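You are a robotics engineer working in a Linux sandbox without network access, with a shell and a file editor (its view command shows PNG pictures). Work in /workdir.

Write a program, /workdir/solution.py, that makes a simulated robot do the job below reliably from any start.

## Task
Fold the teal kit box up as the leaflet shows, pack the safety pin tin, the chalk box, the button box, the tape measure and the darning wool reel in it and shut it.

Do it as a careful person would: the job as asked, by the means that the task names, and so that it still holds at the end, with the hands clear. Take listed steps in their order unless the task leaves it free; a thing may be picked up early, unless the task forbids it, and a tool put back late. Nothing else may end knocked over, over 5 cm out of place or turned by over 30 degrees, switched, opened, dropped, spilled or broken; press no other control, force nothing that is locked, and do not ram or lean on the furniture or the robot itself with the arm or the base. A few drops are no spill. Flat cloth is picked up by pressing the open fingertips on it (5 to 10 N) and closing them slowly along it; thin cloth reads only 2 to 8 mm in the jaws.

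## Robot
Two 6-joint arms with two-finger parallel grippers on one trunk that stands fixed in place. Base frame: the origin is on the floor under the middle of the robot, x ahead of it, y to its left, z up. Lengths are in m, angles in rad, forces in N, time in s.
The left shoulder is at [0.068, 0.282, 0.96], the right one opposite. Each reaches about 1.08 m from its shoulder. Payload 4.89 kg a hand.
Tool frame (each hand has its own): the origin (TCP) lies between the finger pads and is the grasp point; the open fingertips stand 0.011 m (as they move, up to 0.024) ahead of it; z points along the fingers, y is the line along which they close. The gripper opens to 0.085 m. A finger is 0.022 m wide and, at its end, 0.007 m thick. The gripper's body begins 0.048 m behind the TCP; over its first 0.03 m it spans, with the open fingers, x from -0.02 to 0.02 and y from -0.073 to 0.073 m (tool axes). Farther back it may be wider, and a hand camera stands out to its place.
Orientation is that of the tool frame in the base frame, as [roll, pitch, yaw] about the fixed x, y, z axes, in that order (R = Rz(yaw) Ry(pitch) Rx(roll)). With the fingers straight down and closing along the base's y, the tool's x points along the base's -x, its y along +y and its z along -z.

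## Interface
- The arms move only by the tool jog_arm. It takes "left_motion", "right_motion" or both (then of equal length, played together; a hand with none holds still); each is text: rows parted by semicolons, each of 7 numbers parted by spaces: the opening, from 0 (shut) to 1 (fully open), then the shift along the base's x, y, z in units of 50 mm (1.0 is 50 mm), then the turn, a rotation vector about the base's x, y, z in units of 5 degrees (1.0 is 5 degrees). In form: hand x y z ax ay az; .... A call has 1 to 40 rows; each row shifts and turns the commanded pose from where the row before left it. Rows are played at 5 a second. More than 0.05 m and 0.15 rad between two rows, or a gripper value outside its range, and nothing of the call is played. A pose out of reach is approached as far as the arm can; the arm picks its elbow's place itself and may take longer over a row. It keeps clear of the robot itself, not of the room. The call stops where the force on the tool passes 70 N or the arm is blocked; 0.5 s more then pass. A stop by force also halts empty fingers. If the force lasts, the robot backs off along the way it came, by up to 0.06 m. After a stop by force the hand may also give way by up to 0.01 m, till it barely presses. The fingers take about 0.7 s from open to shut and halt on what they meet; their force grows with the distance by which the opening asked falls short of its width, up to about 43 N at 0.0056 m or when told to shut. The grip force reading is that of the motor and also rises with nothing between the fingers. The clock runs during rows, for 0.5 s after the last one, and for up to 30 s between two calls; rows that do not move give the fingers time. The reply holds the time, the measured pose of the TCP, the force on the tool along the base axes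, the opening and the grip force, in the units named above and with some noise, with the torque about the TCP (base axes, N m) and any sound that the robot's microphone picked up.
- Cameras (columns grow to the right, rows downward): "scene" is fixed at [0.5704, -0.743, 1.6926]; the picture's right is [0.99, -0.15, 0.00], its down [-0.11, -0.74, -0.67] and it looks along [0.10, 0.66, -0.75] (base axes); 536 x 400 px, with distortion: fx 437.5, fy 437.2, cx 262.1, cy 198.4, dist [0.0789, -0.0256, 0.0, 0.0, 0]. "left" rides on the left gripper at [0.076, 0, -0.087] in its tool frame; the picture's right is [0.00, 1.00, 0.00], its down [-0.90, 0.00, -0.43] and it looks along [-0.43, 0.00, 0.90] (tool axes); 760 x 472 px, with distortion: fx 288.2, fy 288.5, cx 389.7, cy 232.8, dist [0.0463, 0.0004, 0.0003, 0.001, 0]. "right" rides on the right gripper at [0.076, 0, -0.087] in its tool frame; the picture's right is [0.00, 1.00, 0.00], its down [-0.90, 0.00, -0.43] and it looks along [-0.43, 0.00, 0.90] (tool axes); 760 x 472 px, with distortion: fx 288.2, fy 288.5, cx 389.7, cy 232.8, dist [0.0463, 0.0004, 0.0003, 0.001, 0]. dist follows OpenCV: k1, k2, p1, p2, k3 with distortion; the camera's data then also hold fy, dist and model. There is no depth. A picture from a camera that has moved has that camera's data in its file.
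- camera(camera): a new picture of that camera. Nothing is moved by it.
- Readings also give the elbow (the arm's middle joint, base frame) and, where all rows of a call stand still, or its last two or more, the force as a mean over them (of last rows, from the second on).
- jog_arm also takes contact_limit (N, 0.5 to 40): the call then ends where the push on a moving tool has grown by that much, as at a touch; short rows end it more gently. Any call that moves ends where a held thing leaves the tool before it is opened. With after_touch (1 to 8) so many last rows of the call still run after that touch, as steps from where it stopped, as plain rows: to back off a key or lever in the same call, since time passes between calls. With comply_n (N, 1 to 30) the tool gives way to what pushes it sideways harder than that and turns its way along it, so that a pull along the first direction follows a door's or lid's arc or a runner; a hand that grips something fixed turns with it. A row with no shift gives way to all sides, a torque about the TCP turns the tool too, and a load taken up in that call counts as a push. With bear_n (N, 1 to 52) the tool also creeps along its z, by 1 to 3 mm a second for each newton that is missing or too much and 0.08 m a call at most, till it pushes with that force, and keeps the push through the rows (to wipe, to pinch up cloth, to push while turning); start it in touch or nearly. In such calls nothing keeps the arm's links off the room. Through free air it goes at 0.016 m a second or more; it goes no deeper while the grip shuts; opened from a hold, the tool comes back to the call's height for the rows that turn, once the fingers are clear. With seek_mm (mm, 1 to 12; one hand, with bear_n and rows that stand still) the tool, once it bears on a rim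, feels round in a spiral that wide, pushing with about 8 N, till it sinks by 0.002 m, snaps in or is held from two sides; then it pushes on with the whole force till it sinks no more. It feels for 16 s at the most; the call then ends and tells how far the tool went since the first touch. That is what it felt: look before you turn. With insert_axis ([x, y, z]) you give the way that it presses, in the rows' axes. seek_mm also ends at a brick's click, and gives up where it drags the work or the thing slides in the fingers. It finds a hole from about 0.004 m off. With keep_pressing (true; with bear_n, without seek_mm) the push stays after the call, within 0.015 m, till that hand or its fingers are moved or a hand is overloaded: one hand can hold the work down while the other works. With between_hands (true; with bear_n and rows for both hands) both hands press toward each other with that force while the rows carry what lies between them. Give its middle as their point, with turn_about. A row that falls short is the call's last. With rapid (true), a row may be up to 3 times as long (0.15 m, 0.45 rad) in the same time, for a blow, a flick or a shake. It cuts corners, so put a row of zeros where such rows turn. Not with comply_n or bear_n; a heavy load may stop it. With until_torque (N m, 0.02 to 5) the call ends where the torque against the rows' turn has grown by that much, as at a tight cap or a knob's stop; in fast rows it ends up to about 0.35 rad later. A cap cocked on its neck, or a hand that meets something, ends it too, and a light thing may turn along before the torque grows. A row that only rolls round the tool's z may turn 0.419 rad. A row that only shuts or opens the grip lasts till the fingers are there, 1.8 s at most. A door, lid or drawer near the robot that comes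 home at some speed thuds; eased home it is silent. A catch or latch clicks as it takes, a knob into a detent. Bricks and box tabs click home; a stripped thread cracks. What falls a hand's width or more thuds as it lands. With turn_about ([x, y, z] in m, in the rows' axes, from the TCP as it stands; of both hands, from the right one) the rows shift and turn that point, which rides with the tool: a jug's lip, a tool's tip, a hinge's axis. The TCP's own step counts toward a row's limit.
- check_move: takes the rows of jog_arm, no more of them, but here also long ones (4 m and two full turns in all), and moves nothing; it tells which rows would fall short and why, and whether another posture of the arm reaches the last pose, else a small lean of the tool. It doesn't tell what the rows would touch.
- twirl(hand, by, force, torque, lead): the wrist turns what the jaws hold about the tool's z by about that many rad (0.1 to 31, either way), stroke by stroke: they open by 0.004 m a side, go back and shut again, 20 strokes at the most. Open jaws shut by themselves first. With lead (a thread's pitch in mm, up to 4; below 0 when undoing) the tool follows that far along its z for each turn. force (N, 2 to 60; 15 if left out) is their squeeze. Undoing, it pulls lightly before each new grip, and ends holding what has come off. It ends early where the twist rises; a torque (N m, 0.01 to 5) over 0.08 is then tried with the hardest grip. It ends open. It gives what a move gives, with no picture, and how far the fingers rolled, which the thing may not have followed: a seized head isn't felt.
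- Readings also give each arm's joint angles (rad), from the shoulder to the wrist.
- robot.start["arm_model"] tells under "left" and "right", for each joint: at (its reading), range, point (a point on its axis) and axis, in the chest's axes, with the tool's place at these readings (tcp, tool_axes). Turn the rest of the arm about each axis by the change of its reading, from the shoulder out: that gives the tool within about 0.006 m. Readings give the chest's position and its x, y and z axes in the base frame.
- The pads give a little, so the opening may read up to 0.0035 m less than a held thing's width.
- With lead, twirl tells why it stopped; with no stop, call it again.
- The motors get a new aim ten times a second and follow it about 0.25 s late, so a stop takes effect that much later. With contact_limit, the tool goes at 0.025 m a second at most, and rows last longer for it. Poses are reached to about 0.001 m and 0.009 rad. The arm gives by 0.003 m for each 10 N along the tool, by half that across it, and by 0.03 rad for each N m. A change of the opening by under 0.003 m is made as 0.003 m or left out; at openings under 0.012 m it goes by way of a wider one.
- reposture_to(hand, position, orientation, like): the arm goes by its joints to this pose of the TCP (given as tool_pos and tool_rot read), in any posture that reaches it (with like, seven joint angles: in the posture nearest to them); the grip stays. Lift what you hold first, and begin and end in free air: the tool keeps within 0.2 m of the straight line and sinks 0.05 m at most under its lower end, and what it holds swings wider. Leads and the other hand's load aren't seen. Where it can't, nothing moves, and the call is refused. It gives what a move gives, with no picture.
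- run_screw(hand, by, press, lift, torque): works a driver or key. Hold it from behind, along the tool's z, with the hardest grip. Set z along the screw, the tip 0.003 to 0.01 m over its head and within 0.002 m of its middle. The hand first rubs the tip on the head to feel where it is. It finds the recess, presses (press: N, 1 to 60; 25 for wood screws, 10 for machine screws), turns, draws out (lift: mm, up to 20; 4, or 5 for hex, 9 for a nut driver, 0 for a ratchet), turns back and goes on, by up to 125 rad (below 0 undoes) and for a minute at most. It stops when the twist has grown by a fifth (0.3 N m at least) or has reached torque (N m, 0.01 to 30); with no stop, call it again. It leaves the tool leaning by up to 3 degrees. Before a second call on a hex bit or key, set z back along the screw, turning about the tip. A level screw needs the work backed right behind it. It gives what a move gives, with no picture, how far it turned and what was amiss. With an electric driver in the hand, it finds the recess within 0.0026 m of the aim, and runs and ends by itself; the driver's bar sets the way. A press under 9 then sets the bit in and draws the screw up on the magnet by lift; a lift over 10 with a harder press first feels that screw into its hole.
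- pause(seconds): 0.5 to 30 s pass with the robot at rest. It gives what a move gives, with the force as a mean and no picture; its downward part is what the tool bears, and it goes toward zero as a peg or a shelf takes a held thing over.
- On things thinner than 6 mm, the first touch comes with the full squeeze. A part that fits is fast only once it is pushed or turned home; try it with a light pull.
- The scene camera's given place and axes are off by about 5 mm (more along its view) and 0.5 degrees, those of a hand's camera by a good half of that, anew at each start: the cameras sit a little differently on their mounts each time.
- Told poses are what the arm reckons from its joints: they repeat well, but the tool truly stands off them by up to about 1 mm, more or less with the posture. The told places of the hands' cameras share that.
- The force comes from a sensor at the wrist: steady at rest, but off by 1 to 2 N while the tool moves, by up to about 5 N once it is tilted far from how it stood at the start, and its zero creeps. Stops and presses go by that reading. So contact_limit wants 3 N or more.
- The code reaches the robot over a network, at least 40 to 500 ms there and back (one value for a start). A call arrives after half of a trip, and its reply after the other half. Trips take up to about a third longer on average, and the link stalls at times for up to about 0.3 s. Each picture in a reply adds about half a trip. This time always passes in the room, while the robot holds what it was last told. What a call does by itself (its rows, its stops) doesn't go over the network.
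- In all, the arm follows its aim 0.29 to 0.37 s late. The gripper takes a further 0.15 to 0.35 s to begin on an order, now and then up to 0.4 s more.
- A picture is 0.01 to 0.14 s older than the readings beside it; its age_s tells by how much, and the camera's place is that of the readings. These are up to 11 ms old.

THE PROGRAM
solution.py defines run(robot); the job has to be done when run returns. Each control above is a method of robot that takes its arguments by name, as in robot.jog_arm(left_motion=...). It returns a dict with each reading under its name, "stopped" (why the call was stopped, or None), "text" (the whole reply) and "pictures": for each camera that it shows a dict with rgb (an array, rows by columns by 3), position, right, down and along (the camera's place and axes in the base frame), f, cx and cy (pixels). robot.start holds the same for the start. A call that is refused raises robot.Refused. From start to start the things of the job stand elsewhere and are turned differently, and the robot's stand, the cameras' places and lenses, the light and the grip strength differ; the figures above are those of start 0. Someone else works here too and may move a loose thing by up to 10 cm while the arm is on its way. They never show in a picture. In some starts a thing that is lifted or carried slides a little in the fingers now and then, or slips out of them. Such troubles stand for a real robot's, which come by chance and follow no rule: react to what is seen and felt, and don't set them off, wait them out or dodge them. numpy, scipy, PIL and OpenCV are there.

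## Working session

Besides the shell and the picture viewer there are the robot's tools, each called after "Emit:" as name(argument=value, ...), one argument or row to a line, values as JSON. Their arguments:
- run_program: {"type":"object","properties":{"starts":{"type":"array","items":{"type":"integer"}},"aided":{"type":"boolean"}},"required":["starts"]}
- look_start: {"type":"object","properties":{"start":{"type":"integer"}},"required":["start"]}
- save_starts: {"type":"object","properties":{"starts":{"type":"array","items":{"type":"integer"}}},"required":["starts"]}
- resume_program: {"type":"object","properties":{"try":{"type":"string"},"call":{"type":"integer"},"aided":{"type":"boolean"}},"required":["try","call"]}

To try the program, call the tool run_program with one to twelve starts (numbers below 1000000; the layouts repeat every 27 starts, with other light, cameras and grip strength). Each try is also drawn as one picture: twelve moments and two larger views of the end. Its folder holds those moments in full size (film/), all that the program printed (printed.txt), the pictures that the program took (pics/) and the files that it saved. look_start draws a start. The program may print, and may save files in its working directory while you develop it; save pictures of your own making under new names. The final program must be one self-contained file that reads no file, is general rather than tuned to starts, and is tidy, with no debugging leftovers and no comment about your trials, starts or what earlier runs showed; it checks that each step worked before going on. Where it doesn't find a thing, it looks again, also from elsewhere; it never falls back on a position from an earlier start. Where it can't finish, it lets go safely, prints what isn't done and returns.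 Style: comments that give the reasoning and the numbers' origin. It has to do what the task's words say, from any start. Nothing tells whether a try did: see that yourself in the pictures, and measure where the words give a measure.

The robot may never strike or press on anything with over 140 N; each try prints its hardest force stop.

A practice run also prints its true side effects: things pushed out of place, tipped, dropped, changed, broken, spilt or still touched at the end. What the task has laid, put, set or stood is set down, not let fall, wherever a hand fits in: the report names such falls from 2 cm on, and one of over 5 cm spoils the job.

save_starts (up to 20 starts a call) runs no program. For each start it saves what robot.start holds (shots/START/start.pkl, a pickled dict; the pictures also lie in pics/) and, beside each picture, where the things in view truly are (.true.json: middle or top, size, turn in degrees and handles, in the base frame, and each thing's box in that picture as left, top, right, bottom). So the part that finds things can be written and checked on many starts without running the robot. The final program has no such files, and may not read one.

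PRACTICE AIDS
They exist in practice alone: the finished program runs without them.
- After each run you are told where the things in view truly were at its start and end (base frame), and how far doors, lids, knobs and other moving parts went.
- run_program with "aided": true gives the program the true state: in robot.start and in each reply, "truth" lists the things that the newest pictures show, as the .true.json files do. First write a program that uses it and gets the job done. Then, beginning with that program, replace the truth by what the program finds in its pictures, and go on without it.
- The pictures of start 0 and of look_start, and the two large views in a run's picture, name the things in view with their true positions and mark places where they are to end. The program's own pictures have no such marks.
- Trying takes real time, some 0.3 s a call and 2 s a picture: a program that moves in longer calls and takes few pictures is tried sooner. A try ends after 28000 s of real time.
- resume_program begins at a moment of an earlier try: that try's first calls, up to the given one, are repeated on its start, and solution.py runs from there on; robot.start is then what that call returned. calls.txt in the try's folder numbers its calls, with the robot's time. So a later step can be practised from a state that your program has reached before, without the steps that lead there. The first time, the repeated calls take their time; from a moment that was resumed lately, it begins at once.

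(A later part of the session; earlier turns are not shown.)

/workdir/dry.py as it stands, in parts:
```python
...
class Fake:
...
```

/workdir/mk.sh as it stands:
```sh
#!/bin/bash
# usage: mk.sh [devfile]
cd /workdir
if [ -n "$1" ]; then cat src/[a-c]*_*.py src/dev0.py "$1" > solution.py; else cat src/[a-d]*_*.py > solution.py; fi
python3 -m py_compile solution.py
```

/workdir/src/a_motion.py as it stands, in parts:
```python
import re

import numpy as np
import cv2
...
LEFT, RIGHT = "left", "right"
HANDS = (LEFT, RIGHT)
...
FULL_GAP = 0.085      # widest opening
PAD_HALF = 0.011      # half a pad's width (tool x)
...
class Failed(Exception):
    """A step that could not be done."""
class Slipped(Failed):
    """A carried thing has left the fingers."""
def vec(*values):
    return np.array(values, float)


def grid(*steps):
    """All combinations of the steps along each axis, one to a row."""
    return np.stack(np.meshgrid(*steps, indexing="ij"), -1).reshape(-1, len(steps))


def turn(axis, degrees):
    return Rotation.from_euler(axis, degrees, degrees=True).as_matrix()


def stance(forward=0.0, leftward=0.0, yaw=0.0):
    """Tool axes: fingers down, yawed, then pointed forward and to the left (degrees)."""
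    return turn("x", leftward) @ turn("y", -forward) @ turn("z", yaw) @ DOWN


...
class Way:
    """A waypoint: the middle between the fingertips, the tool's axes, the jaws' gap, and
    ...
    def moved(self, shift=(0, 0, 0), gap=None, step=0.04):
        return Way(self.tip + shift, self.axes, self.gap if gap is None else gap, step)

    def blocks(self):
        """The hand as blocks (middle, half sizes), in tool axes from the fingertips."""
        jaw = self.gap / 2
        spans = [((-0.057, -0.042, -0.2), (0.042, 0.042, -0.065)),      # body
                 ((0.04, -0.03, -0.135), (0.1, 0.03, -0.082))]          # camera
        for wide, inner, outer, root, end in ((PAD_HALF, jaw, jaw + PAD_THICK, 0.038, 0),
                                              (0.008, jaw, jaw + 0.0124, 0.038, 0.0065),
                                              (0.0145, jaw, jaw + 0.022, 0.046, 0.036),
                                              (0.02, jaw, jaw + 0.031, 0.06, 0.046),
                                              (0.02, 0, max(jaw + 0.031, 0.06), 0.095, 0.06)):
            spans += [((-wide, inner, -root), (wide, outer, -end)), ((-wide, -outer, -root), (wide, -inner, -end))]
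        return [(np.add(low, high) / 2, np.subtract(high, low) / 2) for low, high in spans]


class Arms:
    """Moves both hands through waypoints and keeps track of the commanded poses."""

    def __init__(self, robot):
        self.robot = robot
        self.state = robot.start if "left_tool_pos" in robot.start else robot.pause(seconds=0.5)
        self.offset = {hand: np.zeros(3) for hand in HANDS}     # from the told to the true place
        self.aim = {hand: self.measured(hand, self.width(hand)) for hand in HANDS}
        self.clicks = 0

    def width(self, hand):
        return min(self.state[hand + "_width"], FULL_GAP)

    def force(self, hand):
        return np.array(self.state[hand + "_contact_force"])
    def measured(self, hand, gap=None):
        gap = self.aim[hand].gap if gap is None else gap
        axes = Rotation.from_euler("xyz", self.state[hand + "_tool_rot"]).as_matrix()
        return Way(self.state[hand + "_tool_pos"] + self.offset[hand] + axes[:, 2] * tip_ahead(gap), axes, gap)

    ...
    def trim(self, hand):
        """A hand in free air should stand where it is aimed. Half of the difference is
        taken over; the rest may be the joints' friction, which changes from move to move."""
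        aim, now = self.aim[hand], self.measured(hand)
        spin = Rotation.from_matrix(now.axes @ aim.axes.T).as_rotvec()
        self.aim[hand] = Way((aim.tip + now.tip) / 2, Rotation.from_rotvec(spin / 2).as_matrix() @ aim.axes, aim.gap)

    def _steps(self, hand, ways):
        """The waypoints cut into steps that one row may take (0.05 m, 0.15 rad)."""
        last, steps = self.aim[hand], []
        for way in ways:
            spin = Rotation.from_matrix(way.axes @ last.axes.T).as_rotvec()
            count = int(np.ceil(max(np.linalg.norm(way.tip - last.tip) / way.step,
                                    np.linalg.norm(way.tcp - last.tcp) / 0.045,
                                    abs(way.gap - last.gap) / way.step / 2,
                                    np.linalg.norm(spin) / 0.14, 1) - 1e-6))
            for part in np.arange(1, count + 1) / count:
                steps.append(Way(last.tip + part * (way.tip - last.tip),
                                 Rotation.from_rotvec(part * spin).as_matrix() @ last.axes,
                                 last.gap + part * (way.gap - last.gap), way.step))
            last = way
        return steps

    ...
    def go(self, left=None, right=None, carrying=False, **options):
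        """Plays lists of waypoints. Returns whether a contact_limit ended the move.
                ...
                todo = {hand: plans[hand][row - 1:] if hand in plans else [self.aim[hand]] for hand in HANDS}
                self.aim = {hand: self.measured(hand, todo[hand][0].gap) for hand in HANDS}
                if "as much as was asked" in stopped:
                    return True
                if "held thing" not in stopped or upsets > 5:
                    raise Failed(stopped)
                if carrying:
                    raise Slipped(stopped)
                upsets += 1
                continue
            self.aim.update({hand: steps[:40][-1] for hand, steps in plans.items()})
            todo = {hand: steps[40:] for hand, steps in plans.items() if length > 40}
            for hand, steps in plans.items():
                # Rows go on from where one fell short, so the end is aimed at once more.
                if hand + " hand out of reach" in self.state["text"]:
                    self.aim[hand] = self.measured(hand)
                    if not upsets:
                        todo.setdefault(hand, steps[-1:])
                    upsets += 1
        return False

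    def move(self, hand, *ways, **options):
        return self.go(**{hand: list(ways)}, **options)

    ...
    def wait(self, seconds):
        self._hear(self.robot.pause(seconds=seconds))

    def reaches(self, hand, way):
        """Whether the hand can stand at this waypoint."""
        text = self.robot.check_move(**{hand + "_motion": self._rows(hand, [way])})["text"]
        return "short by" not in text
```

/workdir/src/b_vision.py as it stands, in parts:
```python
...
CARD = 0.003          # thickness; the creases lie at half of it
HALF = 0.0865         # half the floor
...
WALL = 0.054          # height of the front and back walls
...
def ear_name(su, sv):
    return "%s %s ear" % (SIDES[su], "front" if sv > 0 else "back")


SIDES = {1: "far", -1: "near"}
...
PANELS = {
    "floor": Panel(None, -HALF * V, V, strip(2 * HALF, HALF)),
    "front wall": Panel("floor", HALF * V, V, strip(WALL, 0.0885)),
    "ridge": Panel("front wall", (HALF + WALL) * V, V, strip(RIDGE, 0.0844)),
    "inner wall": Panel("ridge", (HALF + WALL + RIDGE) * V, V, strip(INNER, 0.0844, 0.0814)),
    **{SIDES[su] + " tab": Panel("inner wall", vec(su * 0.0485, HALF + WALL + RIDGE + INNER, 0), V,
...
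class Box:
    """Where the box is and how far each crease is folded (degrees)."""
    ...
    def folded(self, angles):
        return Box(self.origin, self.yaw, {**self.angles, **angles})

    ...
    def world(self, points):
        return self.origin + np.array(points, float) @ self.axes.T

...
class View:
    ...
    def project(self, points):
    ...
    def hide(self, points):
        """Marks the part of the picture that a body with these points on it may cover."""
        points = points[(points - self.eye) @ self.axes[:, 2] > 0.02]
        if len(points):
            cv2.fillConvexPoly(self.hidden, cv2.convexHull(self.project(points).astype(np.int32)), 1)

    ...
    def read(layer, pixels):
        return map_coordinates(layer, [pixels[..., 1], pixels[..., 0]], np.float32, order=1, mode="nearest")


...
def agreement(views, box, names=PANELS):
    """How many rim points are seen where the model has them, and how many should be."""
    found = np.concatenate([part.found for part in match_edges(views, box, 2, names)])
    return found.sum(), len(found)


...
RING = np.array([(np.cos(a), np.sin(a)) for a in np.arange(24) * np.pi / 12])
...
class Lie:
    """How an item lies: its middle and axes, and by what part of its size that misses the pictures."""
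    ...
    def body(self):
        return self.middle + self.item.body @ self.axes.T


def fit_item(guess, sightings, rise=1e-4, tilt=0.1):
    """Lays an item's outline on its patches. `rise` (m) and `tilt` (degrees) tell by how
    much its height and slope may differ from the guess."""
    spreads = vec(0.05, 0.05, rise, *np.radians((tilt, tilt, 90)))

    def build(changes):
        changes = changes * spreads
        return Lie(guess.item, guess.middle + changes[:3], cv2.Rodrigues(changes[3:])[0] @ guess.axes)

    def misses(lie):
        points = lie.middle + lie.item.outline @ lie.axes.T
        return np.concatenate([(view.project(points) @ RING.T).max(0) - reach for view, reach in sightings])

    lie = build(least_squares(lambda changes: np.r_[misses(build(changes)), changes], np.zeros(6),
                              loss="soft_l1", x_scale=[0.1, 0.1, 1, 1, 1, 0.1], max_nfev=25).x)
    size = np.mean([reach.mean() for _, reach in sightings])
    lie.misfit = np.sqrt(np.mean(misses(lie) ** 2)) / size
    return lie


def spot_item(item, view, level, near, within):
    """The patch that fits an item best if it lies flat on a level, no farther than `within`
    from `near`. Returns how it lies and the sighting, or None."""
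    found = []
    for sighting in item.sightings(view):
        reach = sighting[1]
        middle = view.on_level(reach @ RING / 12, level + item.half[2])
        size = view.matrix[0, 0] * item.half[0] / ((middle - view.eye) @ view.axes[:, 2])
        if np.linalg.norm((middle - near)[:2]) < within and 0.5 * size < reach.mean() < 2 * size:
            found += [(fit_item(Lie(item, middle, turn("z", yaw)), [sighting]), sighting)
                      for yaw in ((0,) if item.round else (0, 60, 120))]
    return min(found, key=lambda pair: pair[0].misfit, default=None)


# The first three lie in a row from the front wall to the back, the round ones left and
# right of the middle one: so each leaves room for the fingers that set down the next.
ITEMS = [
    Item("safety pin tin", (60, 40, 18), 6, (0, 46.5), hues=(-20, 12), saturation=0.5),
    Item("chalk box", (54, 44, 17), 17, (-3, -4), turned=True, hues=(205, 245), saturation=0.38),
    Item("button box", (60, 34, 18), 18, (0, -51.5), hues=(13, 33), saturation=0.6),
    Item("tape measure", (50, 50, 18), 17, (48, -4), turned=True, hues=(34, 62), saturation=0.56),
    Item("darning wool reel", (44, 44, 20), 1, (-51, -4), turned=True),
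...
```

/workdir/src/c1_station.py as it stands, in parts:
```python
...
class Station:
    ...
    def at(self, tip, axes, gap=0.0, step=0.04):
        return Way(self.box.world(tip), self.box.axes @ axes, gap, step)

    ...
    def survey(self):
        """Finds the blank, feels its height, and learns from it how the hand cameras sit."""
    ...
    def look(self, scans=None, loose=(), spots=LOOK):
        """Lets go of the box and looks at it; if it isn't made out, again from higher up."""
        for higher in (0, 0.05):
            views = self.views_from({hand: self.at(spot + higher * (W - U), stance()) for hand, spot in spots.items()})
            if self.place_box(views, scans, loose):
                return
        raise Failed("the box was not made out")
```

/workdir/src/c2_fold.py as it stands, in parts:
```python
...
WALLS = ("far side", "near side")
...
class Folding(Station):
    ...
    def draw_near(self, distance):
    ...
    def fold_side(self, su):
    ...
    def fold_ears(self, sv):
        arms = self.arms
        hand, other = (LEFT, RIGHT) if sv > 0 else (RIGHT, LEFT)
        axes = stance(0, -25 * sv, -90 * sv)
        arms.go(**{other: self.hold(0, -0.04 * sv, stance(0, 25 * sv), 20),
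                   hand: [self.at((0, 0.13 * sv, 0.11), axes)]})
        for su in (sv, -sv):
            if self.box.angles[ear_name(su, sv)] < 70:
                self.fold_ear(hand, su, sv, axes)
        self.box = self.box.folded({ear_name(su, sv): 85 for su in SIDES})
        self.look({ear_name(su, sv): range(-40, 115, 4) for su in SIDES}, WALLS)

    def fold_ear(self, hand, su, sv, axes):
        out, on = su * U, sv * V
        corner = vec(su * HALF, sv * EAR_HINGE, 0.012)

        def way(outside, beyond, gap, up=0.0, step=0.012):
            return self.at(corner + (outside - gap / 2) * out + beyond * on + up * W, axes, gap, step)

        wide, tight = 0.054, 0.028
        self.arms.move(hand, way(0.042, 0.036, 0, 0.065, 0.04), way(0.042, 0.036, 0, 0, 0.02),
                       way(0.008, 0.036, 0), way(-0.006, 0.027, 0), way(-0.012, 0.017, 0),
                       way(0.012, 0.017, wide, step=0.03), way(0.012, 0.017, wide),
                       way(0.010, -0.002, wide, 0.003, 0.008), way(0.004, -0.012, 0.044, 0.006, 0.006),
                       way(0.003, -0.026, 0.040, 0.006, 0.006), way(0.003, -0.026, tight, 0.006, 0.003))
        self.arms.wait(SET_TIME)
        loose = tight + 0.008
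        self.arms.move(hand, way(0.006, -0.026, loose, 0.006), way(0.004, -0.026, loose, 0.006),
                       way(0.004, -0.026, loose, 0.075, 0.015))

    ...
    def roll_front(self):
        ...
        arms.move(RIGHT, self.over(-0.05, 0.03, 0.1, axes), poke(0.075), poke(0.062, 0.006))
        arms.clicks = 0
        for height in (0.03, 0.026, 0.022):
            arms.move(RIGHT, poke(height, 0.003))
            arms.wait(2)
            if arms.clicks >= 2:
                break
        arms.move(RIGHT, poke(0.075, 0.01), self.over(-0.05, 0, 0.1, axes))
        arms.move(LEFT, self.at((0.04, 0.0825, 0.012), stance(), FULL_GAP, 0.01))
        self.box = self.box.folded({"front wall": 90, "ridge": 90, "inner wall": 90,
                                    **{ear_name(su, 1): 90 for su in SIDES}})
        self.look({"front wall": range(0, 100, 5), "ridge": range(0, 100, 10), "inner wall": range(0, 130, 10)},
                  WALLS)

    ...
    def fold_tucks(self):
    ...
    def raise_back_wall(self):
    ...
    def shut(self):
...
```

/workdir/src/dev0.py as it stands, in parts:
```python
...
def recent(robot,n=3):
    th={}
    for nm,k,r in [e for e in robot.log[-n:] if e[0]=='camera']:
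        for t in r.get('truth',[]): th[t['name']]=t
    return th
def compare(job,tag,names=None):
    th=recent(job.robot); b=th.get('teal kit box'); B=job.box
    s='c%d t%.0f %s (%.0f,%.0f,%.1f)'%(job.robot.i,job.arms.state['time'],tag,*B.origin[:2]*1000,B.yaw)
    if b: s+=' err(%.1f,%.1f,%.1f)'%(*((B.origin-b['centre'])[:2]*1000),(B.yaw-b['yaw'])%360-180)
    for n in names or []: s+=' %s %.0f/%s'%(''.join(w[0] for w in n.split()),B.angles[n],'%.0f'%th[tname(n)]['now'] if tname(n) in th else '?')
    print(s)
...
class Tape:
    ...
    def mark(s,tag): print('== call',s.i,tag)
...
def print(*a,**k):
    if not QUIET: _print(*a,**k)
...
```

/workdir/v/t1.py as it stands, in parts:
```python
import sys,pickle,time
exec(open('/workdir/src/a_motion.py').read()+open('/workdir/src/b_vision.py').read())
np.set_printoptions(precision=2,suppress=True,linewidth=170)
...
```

```bash
cd /workdir && python3 - <<'E'
s=open('src/c2_fold.py').read()
s=s.replace('''                       way(0.012, 0.017, wide, step=0.03), way(0.012, 0.017, wide),
                       way(0.010, -0.002, wide, 0.003, 0.008), way(0.004, -0.012, 0.044, 0.006, 0.006),''','''                       way(0.012, 0.017, wide, step=0.03))
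        self.arms.move(hand, way(0.010, -0.002, wide, 0.003, 0.008), way(0.004, -0.012, 0.044, 0.006, 0.006),''')
s=s.replace('''self.look({ear_name(su, sv): range(-40, 115, 4) for su in SIDES}, WALLS)''','''self.look({**dict.fromkeys(WALLS, range(54, 96, 4)), **{ear_name(su, sv): range(-40, 115, 4) for su in SIDES}})''')
open('src/c2_fold.py','w').write(s)

s=open('src/a_motion.py').read()
s=s.replace('''        return [(np.add(low, high) / 2, np.subtract(high, low) / 2) for low, high in spans]
''','''        return [(np.add(low, high) / 2, np.subtract(high, low) / 2) for low, high in spans]

    def room(self, points, load=()):
        """How far the hand, with the blocks of its load, keeps from these points."""
        near = (points[np.linalg.norm(points - self.tip, axis=1) < 0.22] - self.tip) @ self.axes
        return min(np.linalg.norm(np.maximum(abs(near - middle) - half, 0), axis=1).min(initial=1)
                   for middle, half in [*self.blocks(), *load])

    def toward(self, other, part):
        """The waypoint that part of the way to another."""
        spin = Rotation.from_matrix(other.axes @ self.axes.T).as_rotvec()
        return Way(self.tip + part * (other.tip - self.tip), Rotation.from_rotvec(part * spin).as_matrix() @ self.axes,
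                   self.gap + part * (other.gap - self.gap), other.step)

    def angle_to(self, other):
        return Rotation.from_matrix(other.axes @ self.axes.T).magnitude()
''')
s=s.replace('''        aim, now = self.aim[hand], self.measured(hand)
        spin = Rotation.from_matrix(now.axes @ aim.axes.T).as_rotvec()
        self.aim[hand] = Way((aim.tip + now.tip) / 2, Rotation.from_rotvec(spin / 2).as_matrix() @ aim.axes, aim.gap)
''','''        self.aim[hand] = self.aim[hand].toward(self.measured(hand), 0.5)
''')
s=s.replace('''            spin = Rotation.from_matrix(way.axes @ last.axes.T).as_rotvec()
            count = int(np.ceil(max(np.linalg.norm(way.tip - last.tip) / way.step,
                                    np.linalg.norm(way.tcp - last.tcp) / 0.045,
                                    abs(way.gap - last.gap) / way.step / 2,
                                    np.linalg.norm(spin) / 0.14, 1) - 1e-6))
            for part in np.arange(1, count + 1) / count:
                steps.append(Way(last.tip + part * (way.tip - last.tip),
                                 Rotation.from_rotvec(part * spin).as_matrix() @ last.axes,
                                 last.gap + part * (way.gap - last.gap), way.step))
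''','''            count = int(np.ceil(max(np.linalg.norm(way.tip - last.tip) / way.step,
                                    np.linalg.norm(way.tcp - last.tcp) / 0.045,
                                    abs(way.gap - last.gap) / way.step / 2,
                                    last.angle_to(way) / 0.14, 1) - 1e-6))
            steps += [last.toward(way, number / count) for number in range(1, count + 1)]
''')
s=s.replace('''                    upsets += 1
        return False
''','''                    upsets += 1
        # The jaws may begin up to 0.75 s late; the next move counts on their being open.
        if any(self.width(hand) < self.aim[hand].gap - 0.004 for hand in HANDS):
            self.wait(0.6)
        return False
''')
open('src/a_motion.py','w').write(s)

s=open('src/b_vision.py').read()
s=s.replace('''        return self.middle + self.item.body @ self.axes.T

''','''        return self.middle + self.item.body @ self.axes.T

    @property
    def bottom(self):
        return self.body[:, 2].min()

    def room(self, points):
        """How far it keeps from these points."""
        local = abs((points - self.middle) @ self.axes)
        if self.item.round:
            local[:, 0], local[:, 1] = np.hypot(local[:, 0], local[:, 1]), 0
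        return np.linalg.norm(np.maximum(local - self.item.half, 0), axis=1).min(initial=1)

    def carried(self, start, end):
        """How it lies when the hand that holds it has gone from one waypoint to another."""
        spin = end.axes @ start.axes.T
        return Lie(self.item, end.tip + spin @ (self.middle - start.tip), spin @ self.axes)

    def reach(self, view):
        """How far its colour should reach in the picture, in 24 directions."""
        return (view.project(self.middle + self.item.outline @ self.axes.T) @ RING.T).max(0)

''')
s=s.replace('''        points = lie.middle + lie.item.outline @ lie.axes.T
        return np.concatenate([(view.project(points) @ RING.T).max(0) - reach for view, reach in sightings])
''','''        return np.concatenate([lie.reach(view) - reach for view, reach in sightings])
''')
s=s.replace('''# The first three lie in a row''','''def settle_item(lie, sightings):
    """How an item lies by pictures from two places: flat, unless a slope fits much better."""
    flat = fit_item(lie, sightings, rise=0.02)
    if flat.misfit < 0.035:
        return flat
    guesses = [turn("z", yaw) @ turn(axis, slope) @ flat.axes
               for axis in "xy" for slope in (-70, -25, 25, 70) for yaw in (0, 45)]
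    sloping = min((fit_item(Lie(lie.item, flat.middle, axes), sightings, 0.02, 30) for axes in guesses),
                  key=lambda other: other.misfit)
    return sloping if sloping.misfit < 0.6 * flat.misfit and sloping.tilt > 10 else flat


def nearest_patch(view, item, expected):
    """Of an item's patches the one that reaches most nearly as expected, and by how many
    pixels it differs. The median is taken, since a part of it may be hidden."""
    found = [(reach, np.median(abs(reach - expected))) for _, reach in item.sightings(view)]
    return min(found, key=lambda pair: pair[1], default=(expected, np.inf))


# The first three lie in a row''')
open('src/b_vision.py','w').write(s)
E
cat > src/c3_pack.py <<'E'


# ---------------------------------------------------------------- packing
# Each hand waits beyond its own end of the box, where it also sees that end of the board.
PARK = {LEFT: vec(-0.02, 0.27, 0.15), RIGHT: vec(-0.02, -0.43, 0.15)}
SEARCH = [PARK, {LEFT: vec(0.03, 0.02, 0.2), RIGHT: vec(0.06, -0.53, 0.22)},
          {LEFT: vec(0.06, 0.42, 0.22), RIGHT: vec(0.03, -0.14, 0.26)}]
FREE_FLOOR = vec(0.078, 0.073)    # half the floor that the wings and the flap leave free
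SQUEEZE = 0.0025                  # jaws this far under an item's width hold it with 6 to 20 N
RELEASE = 0.005                   # and this far over it let go without shoving its neighbours
FLAT = 10                         # degrees of slope up to which an item counts as lying flat


def heading(way):
    """The hand's yaw (degrees), told by the line along which its jaws close."""
    return np.degrees(np.arctan2(-way.axes[0, 1], way.axes[1, 1]))


def levelling(way, lie, most):
    """The turn that lays a held item flat, as far as the hand then leans by `most` degrees."""
    axis = np.cross(lie.axes[:, 2] * np.copysign(1, lie.axes[2, 2]), W)
    spin = axis / (np.linalg.norm(axis) + 1e-9) * np.radians(lie.tilt)
    turns = [cv2.Rodrigues(part * spin)[0] for part in np.linspace(1, 0, 11)]
    return next((level for level in turns if -(level @ way.axes)[2, 2] > np.cos(np.radians(most))), turns[-1])


def resting(way, lie, spin, place):
    """The waypoint at which a held item, turned by `spin`, rests on a place; and its lie there."""
    turned = Way(way.tip, spin @ way.axes, way.gap)
    held = lie.carried(way, turned)
    there = turned.moved(place - (*held.middle[:2], held.bottom))
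    return there, lie.carried(way, there)


class Packing(Folding):
    def __init__(self, robot):
        super().__init__(robot)
        self.lies = {}      # how each item that no hand holds was last seen

    def obstacles(self, but=None):
        return np.vstack([self.box.body(), *(lie.body for item, lie in self.lies.items() if item is not but)])

    def over_floor(self, lie):
        return np.all(abs(self.box.local(lie.middle)[:2]) < HALF)

    def view(self, camera):
        view = super().view(camera)
        for lie in self.lies.values():
            view.hide(lie.body)
        return view

    def place_box(self, views, scans=None, loose=()):
        """What lies in the box goes along with it."""
        before, inside = self.box, [lie for lie in self.lies.values() if self.over_floor(lie)]
        fits = super().place_box(views, scans, loose)
        for lie in inside:
            self.lies[lie.item] = lie.carried(Way(before.origin, before.axes), Way(self.box.origin, self.box.axes))
        return fits

    def under_sky(self, way, points, load=()):
        """The waypoint, raised as far as needed for the hand to come straight down to it."""
        points = points[np.linalg.norm((points - way.tip)[:, :2], axis=1) < 0.16]
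        for rise in np.arange(points[:, 2].max(initial=0) + 0.04 - way.tip[2], -0.01, -0.01).clip(0):
            if way.moved(rise * W).room(points, load) < 0.008:
                return way.moved((rise + 0.01) * W)
        return way

    def travel(self, hand, goal, held=None):
        """Goes to a waypoint, or as near above it as is free, low over what stands between:
        what slips from low down does not go far."""
        start, points, load = self.arms.aim[hand], self.obstacles(), []
        if held:
            body = (held.body - start.tip) @ start.axes
            load = [((body.max(0) + body.min(0)) / 2, np.ptp(body, axis=0) / 2)]
        count = int(max(np.linalg.norm(goal.tip - start.tip) / 0.025, start.angle_to(goal) / 0.14)) + 1
        ways = [self.under_sky(start.toward(goal, part), points, load) for part in np.linspace(0, 1, count + 1)]
        heights = maximum_filter1d([way.tip[2] for way in ways], 3)
        self.arms.move(hand, *[way.moved((height - way.tip[2]) * W) for way, height in zip(ways, heights)],
                       ways[-1], carrying=bool(held))
        self.arms.trim(hand)

    def park(self, hand):
        way = self.at(PARK[hand], stance(), FULL_GAP)
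        if np.linalg.norm(self.arms.aim[hand].tip - way.tip) > 0.02:
            self.travel(hand, way)

    def search(self, item):
        """Looks over the board for the items whose place is not known, till this one is seen.
        One that lies askew fits its flat outline badly, so less is asked from round to round."""
        for spots, limit in zip(SEARCH, (0.1, 0.2, 0.35)):
            for hand in sorted(HANDS, key=lambda hand: -abs(spots[hand][1])):
                self.travel(hand, self.at(spots[hand], stance(), FULL_GAP))
            views = [self.view(hand) for hand in HANDS]
            self.place_box(views)
            for wanted in ITEMS:
                found = [pair[0] for view in views if wanted not in self.lies
                         and (pair := spot_item(wanted, view, self.box.origin[2], self.on_board))]
                if found and min(lie.misfit for lie in found) < limit:
                    self.lies[wanted] = min(found, key=lambda lie: lie.misfit)
            if item in self.lies:
                return
        raise Failed("the %s was not found" % item.name)

    def on_board(self, point):
        """Whether a point is on the board that the blank lay on, or a hand's width off it."""
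        return np.all(abs(self.box.local(point)[:2] - (0.045, -0.07)) < (0.2, 0.52))

    def sight(self, hand, item):
        """Looks down at an item from two places, which tells its height and slope as well.
        Returns whether it was made out."""
        sightings = []
        for aside in (0.035, -0.035, -0.1, 0.1, 0):
            lie = self.lies[item]
            tip = self.box.local(lie.middle) + (0.036, aside, 0.045)
            tip[0] = min(tip[0], 0.13)      # no farther out than the blank lay
            ways = [self.at(tip, stance(forward), FULL_GAP) for forward in (0, 12, 24)]
            self.travel(hand, next((way for way in ways if self.arms.reaches(hand, way.moved(0.04 * W))), ways[-1]))
            found = spot_item(item, self.view(hand), lie.middle[2] - item.half[2],
                              lambda point: np.linalg.norm(point - lie.middle) < 0.13)
            if not found or found[0].misfit > 0.35:
                continue
            if np.linalg.norm(found[0].middle - lie.middle) > 0.025:    # it has been moved
                sightings = []
            sightings.append(found[1])
            self.lies[item] = found[0]
            if len(sightings) > 1:
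                self.lies[item] = settle_item(found[0], sightings[-2:])
                if self.lies[item].misfit < 0.09:
                    return True
                self.lies[item] = found[0]
        del self.lies[item]
        return False

    def grips(self, lie):
        """The ways to take an item for which there is room, the handiest first. Each is the
        waypoint with the jaws still open, the item's width, and how far off the way in begins."""
        item, points, options = lie.item, self.obstacles(but=lie.item), []
        for across in (*np.c_[RING, np.zeros(len(RING))][::1 if item.round else 6], W, -W):
            width, closing = 2 * (item.body @ across).max(), lie.axes @ across
            if abs(closing[2]) > 0.45 or closing[1] < -0.3:     # too steep, or too far for the wrist
                continue
            along = closing * closing[2] - W
            along /= np.linalg.norm(along)
            for lean in (0, 15, -15, 30, -30):
                axes = np.c_[np.cross(closing, along), closing, along] @ turn("y", lean)
                tip = lie.middle + 0.004 * axes[:, 2]
                tip[2] = max(tip[2], lie.bottom + 0.005 + PAD_HALF * abs(axes[2, 0]) + width / 2 * abs(axes[2, 1]))
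                options += [(abs(lean) + 30 * (1 - closing[1]) + 20 * abs(closing[2]) - 1000 * play,
                             Way(tip, axes, width + play), width) for play in (0.02, 0.012, 0.006)]
        for _, way, width in sorted(options, key=lambda option: option[0]):
            for back in np.arange(0, 0.2, 0.01):
                before = way.moved(-back * way.axes[:, 2])
                if before.room(points) < 0.002:
                    break
                if back > 0.025 and self.under_sky(before, points) is before:
                    yield way, width, back
                    break

    def slot_for(self, way, lie):
        """Where the hand that holds an item best sets it down in the box: at its slot, or
        beside it if its neighbours ask for that. Returns the waypoint and the room left there."""
        item, points = lie.item, self.obstacles(but=lie.item)
        points = points[np.all(abs(self.box.local(points)[:, :2]) < 0.19, 1)]
        level, options = levelling(way, lie, 15), []
        for yaw in (0, 90, -90):
            spin = turn("z", self.box.yaw + yaw - heading(way)) @ level
            if not item.round and (abs((spin @ lie.axes)[1, 0]) > 0.7) != item.turned:
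                continue
            for shift in sorted(grid(*[np.arange(-0.012, 0.013, 0.002)] * 2, [0]), key=np.linalg.norm):
                there, laid = resting(way, lie, spin, self.box.world(item.slot + shift + CARD * W))
                spare = (FREE_FLOOR - abs(self.box.local(laid.body)[:, :2])).min()
                room = min(there.moved(gap=way.gap + SQUEEZE + RELEASE).room(points), laid.room(points), spare, 0.003)
                options.append((room - np.linalg.norm(shift) / 10 - way.angle_to(there) / 1e4, there, room))
                if room == 0.003:
                    break
        return max(options, key=lambda option: option[0], default=(0, None, -1))[1:]

    def spot_for(self, hand, way, lie):
        """Where the hand best sets an item down on the board, to take it anew."""
        points = self.obstacles(but=lie.item)
        spin = turn("z", self.box.yaw - heading(way)) @ levelling(way, lie, 40)
        places = PARK[hand] * V + grid((-0.04, 0, 0.04), (-0.04, 0, 0.04), [0])
        options = [resting(way, lie, spin, self.box.world(place)) for place in places]
        return max(options, key=lambda pair: pair[1].room(points))[0]

    def choose_grip(self, hand, lie, must_pack):
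        """A grip, and whether it will do for setting the item into the box."""
        options = []
        for way, width, back in islice(self.grips(lie), 40):
            if self.arms.reaches(hand, way) and self.arms.reaches(hand, way.moved(-back * way.axes[:, 2])):
                there, room = self.slot_for(way.moved(gap=width - SQUEEZE), lie) if lie.tilt < FLAT else (None, -1)
                options.append((room if there and self.arms.reaches(hand, there) else -1, (way, width, back)))
                if room > 0.002 or len(options) > 8:
                    break
        if not options:
            raise Failed("no hand gets at the " + lie.item.name)
        room, grip = max(options, key=lambda option: option[0])
        return (grip, True) if room > (-0.5 if must_pack else 0.001) else (options[0][1], False)

    def holds(self, hand):
        """Jaws with something between them stay wider than they are told to."""
        return self.arms.width(hand) > self.arms.aim[hand].gap + 0.0008

    def pick(self, hand, lie, way, width, back):
        """Takes an item. Returns how it shows in the hand's picture, or None if it was not there."""
        arms, before = self.arms, way.moved(-back * way.axes[:, 2])
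        self.travel(hand, before)
        arms.move(hand, before)
        if not arms.move(hand, way.moved(step=0.01), contact_limit=4):
            arms.move(hand, way.moved(gap=width - SQUEEZE, step=0.005), *[way.moved(gap=width - SQUEEZE)] * 3)
            view = self.view(hand)
            reach, miss = nearest_patch(view, lie.item, lie.reach(view))
            if self.holds(hand) and miss < 15:
                return reach
            arms.move(hand, way)
        arms.move(hand, before)
        return None

    def in_hand(self, hand, expected, first):
        """How the held item lies now, by how it has shifted in the hand's picture."""
        if not self.holds(hand):
            raise Slipped("the jaws are empty")
        view = self.view(hand)
        view.hide(expected.body)
        self.place_box([view])
        reach, miss = nearest_patch(view, expected.item, first)
        if not 2 < miss < 60:
            return expected
        return fit_item(expected, [(view, expected.reach(view) + reach - first)], rise=0.004, tilt=8)

    def fetch(self, hand, item, must_pack):
        """Moves an item into the box or, if it can't be taken in a way that fits there, to a
        free spot. Returns whether it was set down in the box."""
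        arms, lie = self.arms, self.lies[item]
        (grip, width, back), packing = self.choose_grip(hand, lie, must_pack)
        first = self.pick(hand, lie, grip, width, back)
        if first is None:
            return False
        del self.lies[item]

        def target(held):
            return self.slot_for(arms.aim[hand], held)[0] if packing else self.spot_for(hand, arms.aim[hand], held)

        arms.shift(hand, -back * grip.axes[:, 2], step=0.015, carrying=True)
        held = lie.carried(grip, arms.aim[hand])
        self.travel(hand, target(held).moved(0.06 * W), held)
        held, way = self.in_hand(hand, lie.carried(grip, arms.aim[hand]), first), arms.aim[hand]
        there = target(held) or way.moved(-0.06 * W)
        self.travel(hand, there.moved(0.035 * W), held)
        # Aimed a little too deep, it goes down till the floor bears the item.
        arms.move(hand, there.moved(-0.003 * W, step=0.008), carrying=True, contact_limit=4)
        if not self.holds(hand):
            raise Slipped("the jaws are empty")
        self.lies[item] = held.carried(way, arms.aim[hand])
        arms.shift(hand, (0, 0, 0), step=0.003, gap=width + RELEASE)
        arms.shift(hand, 0.03 * W, step=0.01)
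        return packing

    def is_in(self, lie):
        """Whether an item is clear of the lid, its wings and its flap."""
        body = self.box.local(lie.body)
        return np.all(abs(body[:, :2]) < FREE_FLOOR + 0.001) and body[:, 2].max() < WALL - 0.004

    def is_neat(self, lie):
        """Whether it lies on the floor at its slot, and so leaves room for the others."""
        off = self.box.local(vec(*lie.middle[:2], lie.bottom)) - lie.item.slot
        skew = abs(lie.axes[:, 0] @ self.box.axes[:, int(not lie.item.turned)])
        return np.linalg.norm(off[:2]) < 0.007 and off[2] < 0.011 and (lie.item.round or skew < 0.12)

    def pack_item(self, item):
        """What has fallen into the box is taken up again too, and set down properly."""
        laid = 0
        for attempt in range(9):
            if item not in self.lies:
                self.search(item)
            hand, other = HANDS if self.box.local(self.lies[item].middle)[1] > -0.15 else HANDS[::-1]
            self.park(other)
            if not self.sight(hand, item):
                continue
            lie = self.lies[item]
            if laid and self.is_in(lie) and (laid > 1 or self.is_neat(lie)):
                return
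            try:
                laid += self.fetch(hand, item, must_pack=attempt > 2)
            except Slipped:
                laid = 0
                self.arms.wait(1)
        raise Failed("the %s could not be packed" % item.name)

    def all_in(self):
        """The items that a look into the box from above shows to be in it."""
        self.park(RIGHT)
        self.travel(LEFT, self.at((0.04, 0, 0.09), stance(), FULL_GAP))
        view = self.view(LEFT)
        self.place_box([view])
        return [item for item, lie in self.lies.items()
                if self.is_in(lie) and nearest_patch(view, item, lie.reach(view))[1] < 10]

    def pack(self):
        packed = []
        for _ in range(3):
            for item in ITEMS:
                if item not in packed:
                    self.pack_item(item)
            packed = self.all_in()
            if len(packed) == len(ITEMS):
                self.park(LEFT)
                return
        raise Failed("not all things are seen in the box")
E
python3 - <<'E'
s=open('/workdir/src/b_vision.py').read()
s=s.replace('''def spot_item(item, view, level, near, within):
    """The patch that fits an item best if it lies flat on a level, no farther than `within`
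    from `near`. Returns how it lies and the sighting, or None."""''','''def spot_item(item, view, level, allowed):
    """The patch that fits an item best if it lies flat on a level, at a place that is
    `allowed`. Returns how it lies and the sighting, or None."""''')
s=s.replace("if np.linalg.norm((middle - near)[:2]) < within and 0.5","if allowed(middle) and 0.5")
open('/workdir/src/b_vision.py','w').write(s)
s=open('/workdir/src/a_motion.py').read()
s=s.replace("import re\n","import re\nfrom itertools import islice\n")
open('/workdir/src/a_motion.py','w').write(s)
E
cat dry.py | head -70
```

```text
import sys,pickle,glob,traceback
import kin
src=''.join(open(f).read() for f in sorted(glob.glob('/workdir/src/[a-c]*_*.py')))
exec(src)
class Fake:
    Refused=KeyError
    def __init__(s,n):
        s.start=pickle.load(open(f'/workdir/shots/{n}/start.pkl','rb')); s.st=dict(s.start); s.t=0
        s.arm={h:kin.Arm(h,s.start) for h in HANDS}; s.q={h:s.arm[h].q0.copy() for h in HANDS}
        s.p={h:np.array(s.start[h+'_tool_pos']) for h in HANDS}; s.R={h:Rotation.from_euler('xyz',s.start[h+'_tool_rot']).as_matrix() for h in HANDS}
        s.worst={}
    def jog_arm(s,**k):
        fn=[f.name for f in traceback.extract_stack() if f.filename=='<string>' and f.name not in('go','move','shift','views_from','look')]
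        for h in HANDS:
            if h+'_motion' not in k: continue
            rows=np.array([[float(x) for x in r.split()] for r in k[h+'_motion'].split(';')]); assert len(rows)<=40
            for r in rows:
                assert np.linalg.norm(r[1:4])<=1.0 and np.linalg.norm(r[4:])*np.radians(5)<=.15
                s.p[h]=s.p[h]+r[1:4]*.05; s.R[h]=kin.rv(np.radians(r[4:]*5))@s.R[h]
                q,e=s.arm[h].ik(s.p[h],s.R[h],s.q[h],25); s.q[h]=q
                key=(fn[-1] if fn else '?',h[0]); w=s.worst.get(key,(0,9)); s.worst[key]=(max(w[0],e),min(w[1],q[2]))
            s.st[h+'_tool_pos']=s.p[h].copy(); s.st[h+'_tool_rot']=Rotation.from_matrix(s.R[h]).as_euler('xyz'); s.st[h+'_width']=rows[-1,0]*.085+.002*(rows[-1,0]>.3)
        s.t+=.7+.2*len(rows); return dict(s.st,stopped=None,text='heard: click, click',time=s.t)
    def pause(s,seconds): s.t+=seconds+.2; return dict(s.st,text='')
    def camera(s,camera): s.t+=.5; return {'pictures':s.start['pictures']}
    def check_move(s,**k): return {'text':''}
class Dry(Folding):
    def place_box(s,*a,**k): return True
    def view(s,c): return None
if __name__=='__main__':
  import json
  for n in map(int,sys.argv[1:]):
    r=Fake(n); j=Dry(r)
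    T=[t for c in ('scene','left','right') for t in json.load(open(f'/workdir/shots/{n}/pics/000_{c}.true.json'))['things'] if t['name']=='teal kit box'][0]
    j.box=Box([*T['centre'][:2],.909],0)
    for yaw in (80,-80,0): j.views_from({LEFT: j.at((-0.01, 0.12, 0.16), stance(yaw=yaw)),RIGHT: j.at((-0.01, -0.18 - abs(yaw) / 1200, 0.16), stance(yaw=-yaw))})
    j.draw_near(.045); j.fold_side(1); j.fold_side(-1); j.fold_ears(-1); j.fold_ears(1); j.roll_front(); j.fold_tucks(); j.raise_back_wall(); j.shut()
    print(n,'t %.0f'%r.t,' '.join('%s.%s e%.0f q%.2f'%(*k,e*1000,q) for k,(e,q) in r.worst.items() if e>.001 or q<.55))
```

```bash
cd /workdir && sed -i 's/self.at((0.04, 0.0825, 0.012), stance(), FULL_GAP, 0.01))/self.at((0.04, 0.0825, 0.021), stance(), FULL_GAP, 0.01))/' src/c2_fold.py && cat > dry2.py <<'E'
import sys,time,json
exec(open('/workdir/dry.py').read().split("class Dry")[0])
np.set_printoptions(precision=1,suppress=True)
class V0:
    def hide(s,p): pass
def nearest_patch(v,i,e): return e,0
Lie.reach=lambda s,v: np.zeros(24)
class Dry(Packing):
    def place_box(s,*a,**k): return True
    def view(s,c): return V0()
    def sight(s,hand,item):
        lie=s.lies[item]
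        for aside in (0.035,-0.035):
            tip = s.box.local(lie.middle) + (0.036, aside, 0.045); tip[0]=min(tip[0],.13); s.travel(hand,s.at(tip,stance(),FULL_GAP))
        print('  sight',item.name,hand,s.box.local(lie.middle)*1000,'tilt %.0f'%lie.tilt,'tip',s.box.local(s.arms.aim[hand].tip)*1000,'cpu %.1f'%time.process_time()); return True
    def holds(s,h): return True
    def choose_grip(s,*a):
        r=super().choose_grip(*a); w=r[0][0]; print('  grip head %.0f lean %.0f gap %.0f width %.0f back %.0f'%(heading(w),np.degrees(np.arccos(-w.axes[2,2])),w.gap*1000,r[0][1]*1000,r[0][2]*1000),r[1]); return r
    def slot_for(s,w,l):
        r=super().slot_for(w,l)
        if r[0] and l.item not in s.lies and s.arms.aim[LEFT].tip[2]<.96: print('  slot head %.0f room %.1f'%(heading(r[0]),r[1]*1000))
        return r
for n in map(int,sys.argv[1:]):
    r=Fake(n); j=Dry(r)
    T={t['name']:t for c in ('scene','left','right') for t in json.load(open(f'/workdir/shots/{n}/pics/000_{c}.true.json'))['things']}
    c=T['teal kit box']['centre']
    j.box=Box([c[0]-.045,c[1],.909],0).folded({**dict.fromkeys([k for k in PANELS if k!='floor' and 'tab' not in k],90),'back wall':38,'lid':0,'flap':58})
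    for it,(u,v,y) in zip(ITEMS,[(0,.294,-86),(-.085,.294,-93),(-.045,-.436,-85),(.085,.294,0),(.055,-.436,0)]):
        j.lies[it]=Lie(it,vec(c[0]+u,c[1]+v,.909+it.half[2]),turn('z',y))
    j.arms.go([j.at(PARK[LEFT],stance())],[j.at(PARK[RIGHT],stance())])
    j.pack()
    print(n,'t %.0f'%r.t,' '.join('%s.%s e%.0f q%.2f'%(*k,e*1000,q) for k,(e,q) in r.worst.items() if e>.001 or q<.55))
E
python3 dry2.py 0
```

```text
  sight safety pin tin left [ 45. 294.   9.] tilt 0 tip [ 81. 259.  54.] cpu 0.6
  grip head 4 lean 0 gap 80 width 60 back 30 True
  slot head 90 room 3.0
  sight safety pin tin left [ 0.  46.5  9. ] tilt 0 tip [36.  11.5 54. ] cpu 0.9
  sight chalk box left [-40.  294.    8.5] tilt 0 tip [ -4.  259.   53.5] cpu 1.0
  grip head 87 lean 0 gap 64 width 44 back 30 True
  slot head 90 room 3.0
  sight chalk box left [-3.  -4.   8.5] tilt 0 tip [ 33.  -39.   70.4] cpu 3.2
  sight button box right [   0. -436.    9.] tilt 0 tip [  36. -471.   54.] cpu 3.4
  grip head 5 lean 0 gap 80 width 60 back 30 True
  sight button box left [  0.  -51.5   9. ] tilt 0 tip [ 36.  -86.5  54. ] cpu 3.9
  sight tape measure left [130. 294.   9.] tilt 0 tip [130. 259.  54.] cpu 4.1
  grip head -0 lean 0 gap 70 width 50 back 30 True
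  slot head -0 room 3.0
  sight tape measure left [48. -4.  9.] tilt 0 tip [ 84.  -39.   66.5] cpu 6.3
  sight darning wool reel right [ 100. -436.   10.] tilt 0 tip [ 130. -471.   55.] cpu 6.5
  grip head -0 lean 0 gap 64 width 44 back 30 True
  sight darning wool reel left [-51.  -4.  10.] tilt 0 tip [-15. -39.  55.] cpu 9.2
0 t 159 
```

```bash
cd /workdir && cat > src/dev.py <<'E'
RESUME=[]
def itruth(job,item):
    t=recent(job.robot,6).get(item.name)
    return t and (np.array(t['centre']),t.get('yaw'))
class Dev(Packing):
    def place_box(self,views,scans=None,loose=()):
        ok=super().place_box(views,scans,loose)
        if scans or not ok: compare(self,'%d/%d'%agreement(views,self.box)+('' if ok else ' NOFIT'),list({**(scans or {}),**dict.fromkeys(loose)}))
        return ok
    def sight(self,hand,item):
        ok=super().sight(hand,item); t=itruth(self,item); s='c%d %s %s'%(self.robot.i,hand[0],item.name[:5])
        if ok:
            l=self.lies[item]; s+=' %s m%.0f t%.0f'%(np.round(self.box.local(l.middle)*1000).astype(int),l.misfit*100,l.tilt)
            if t: s+=' e%s'%np.round((l.middle-t[0])*1000).astype(int)
        print(s if ok else s+' NOT SEEN'); return ok
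    def fetch(self,*a,**k):
        try: r=super().fetch(*a,**k)
        except Slipped as e: print('SLIP c%d'%self.robot.i,str(e)[:40]); raise
        if not r: print('fetch false c%d'%self.robot.i)
        return r
@guarded
def dev(robot):
    j=Dev(robot); a=j.arms
    j.survey()
    j.draw_near(0.045)
    j.fold_side(1); j.fold_side(-1); j.fold_ears(-1); j.fold_ears(1)
    j.roll_front(); print('clicks',a.clicks)
    if a.clicks<2: return
    j.fold_tucks(); j.raise_back_wall(); robot.mark('open')
    j.pack(); robot.mark('packed')
    j.shut()
E
./mk.sh src/dev.py
```

```text
(no output)
```

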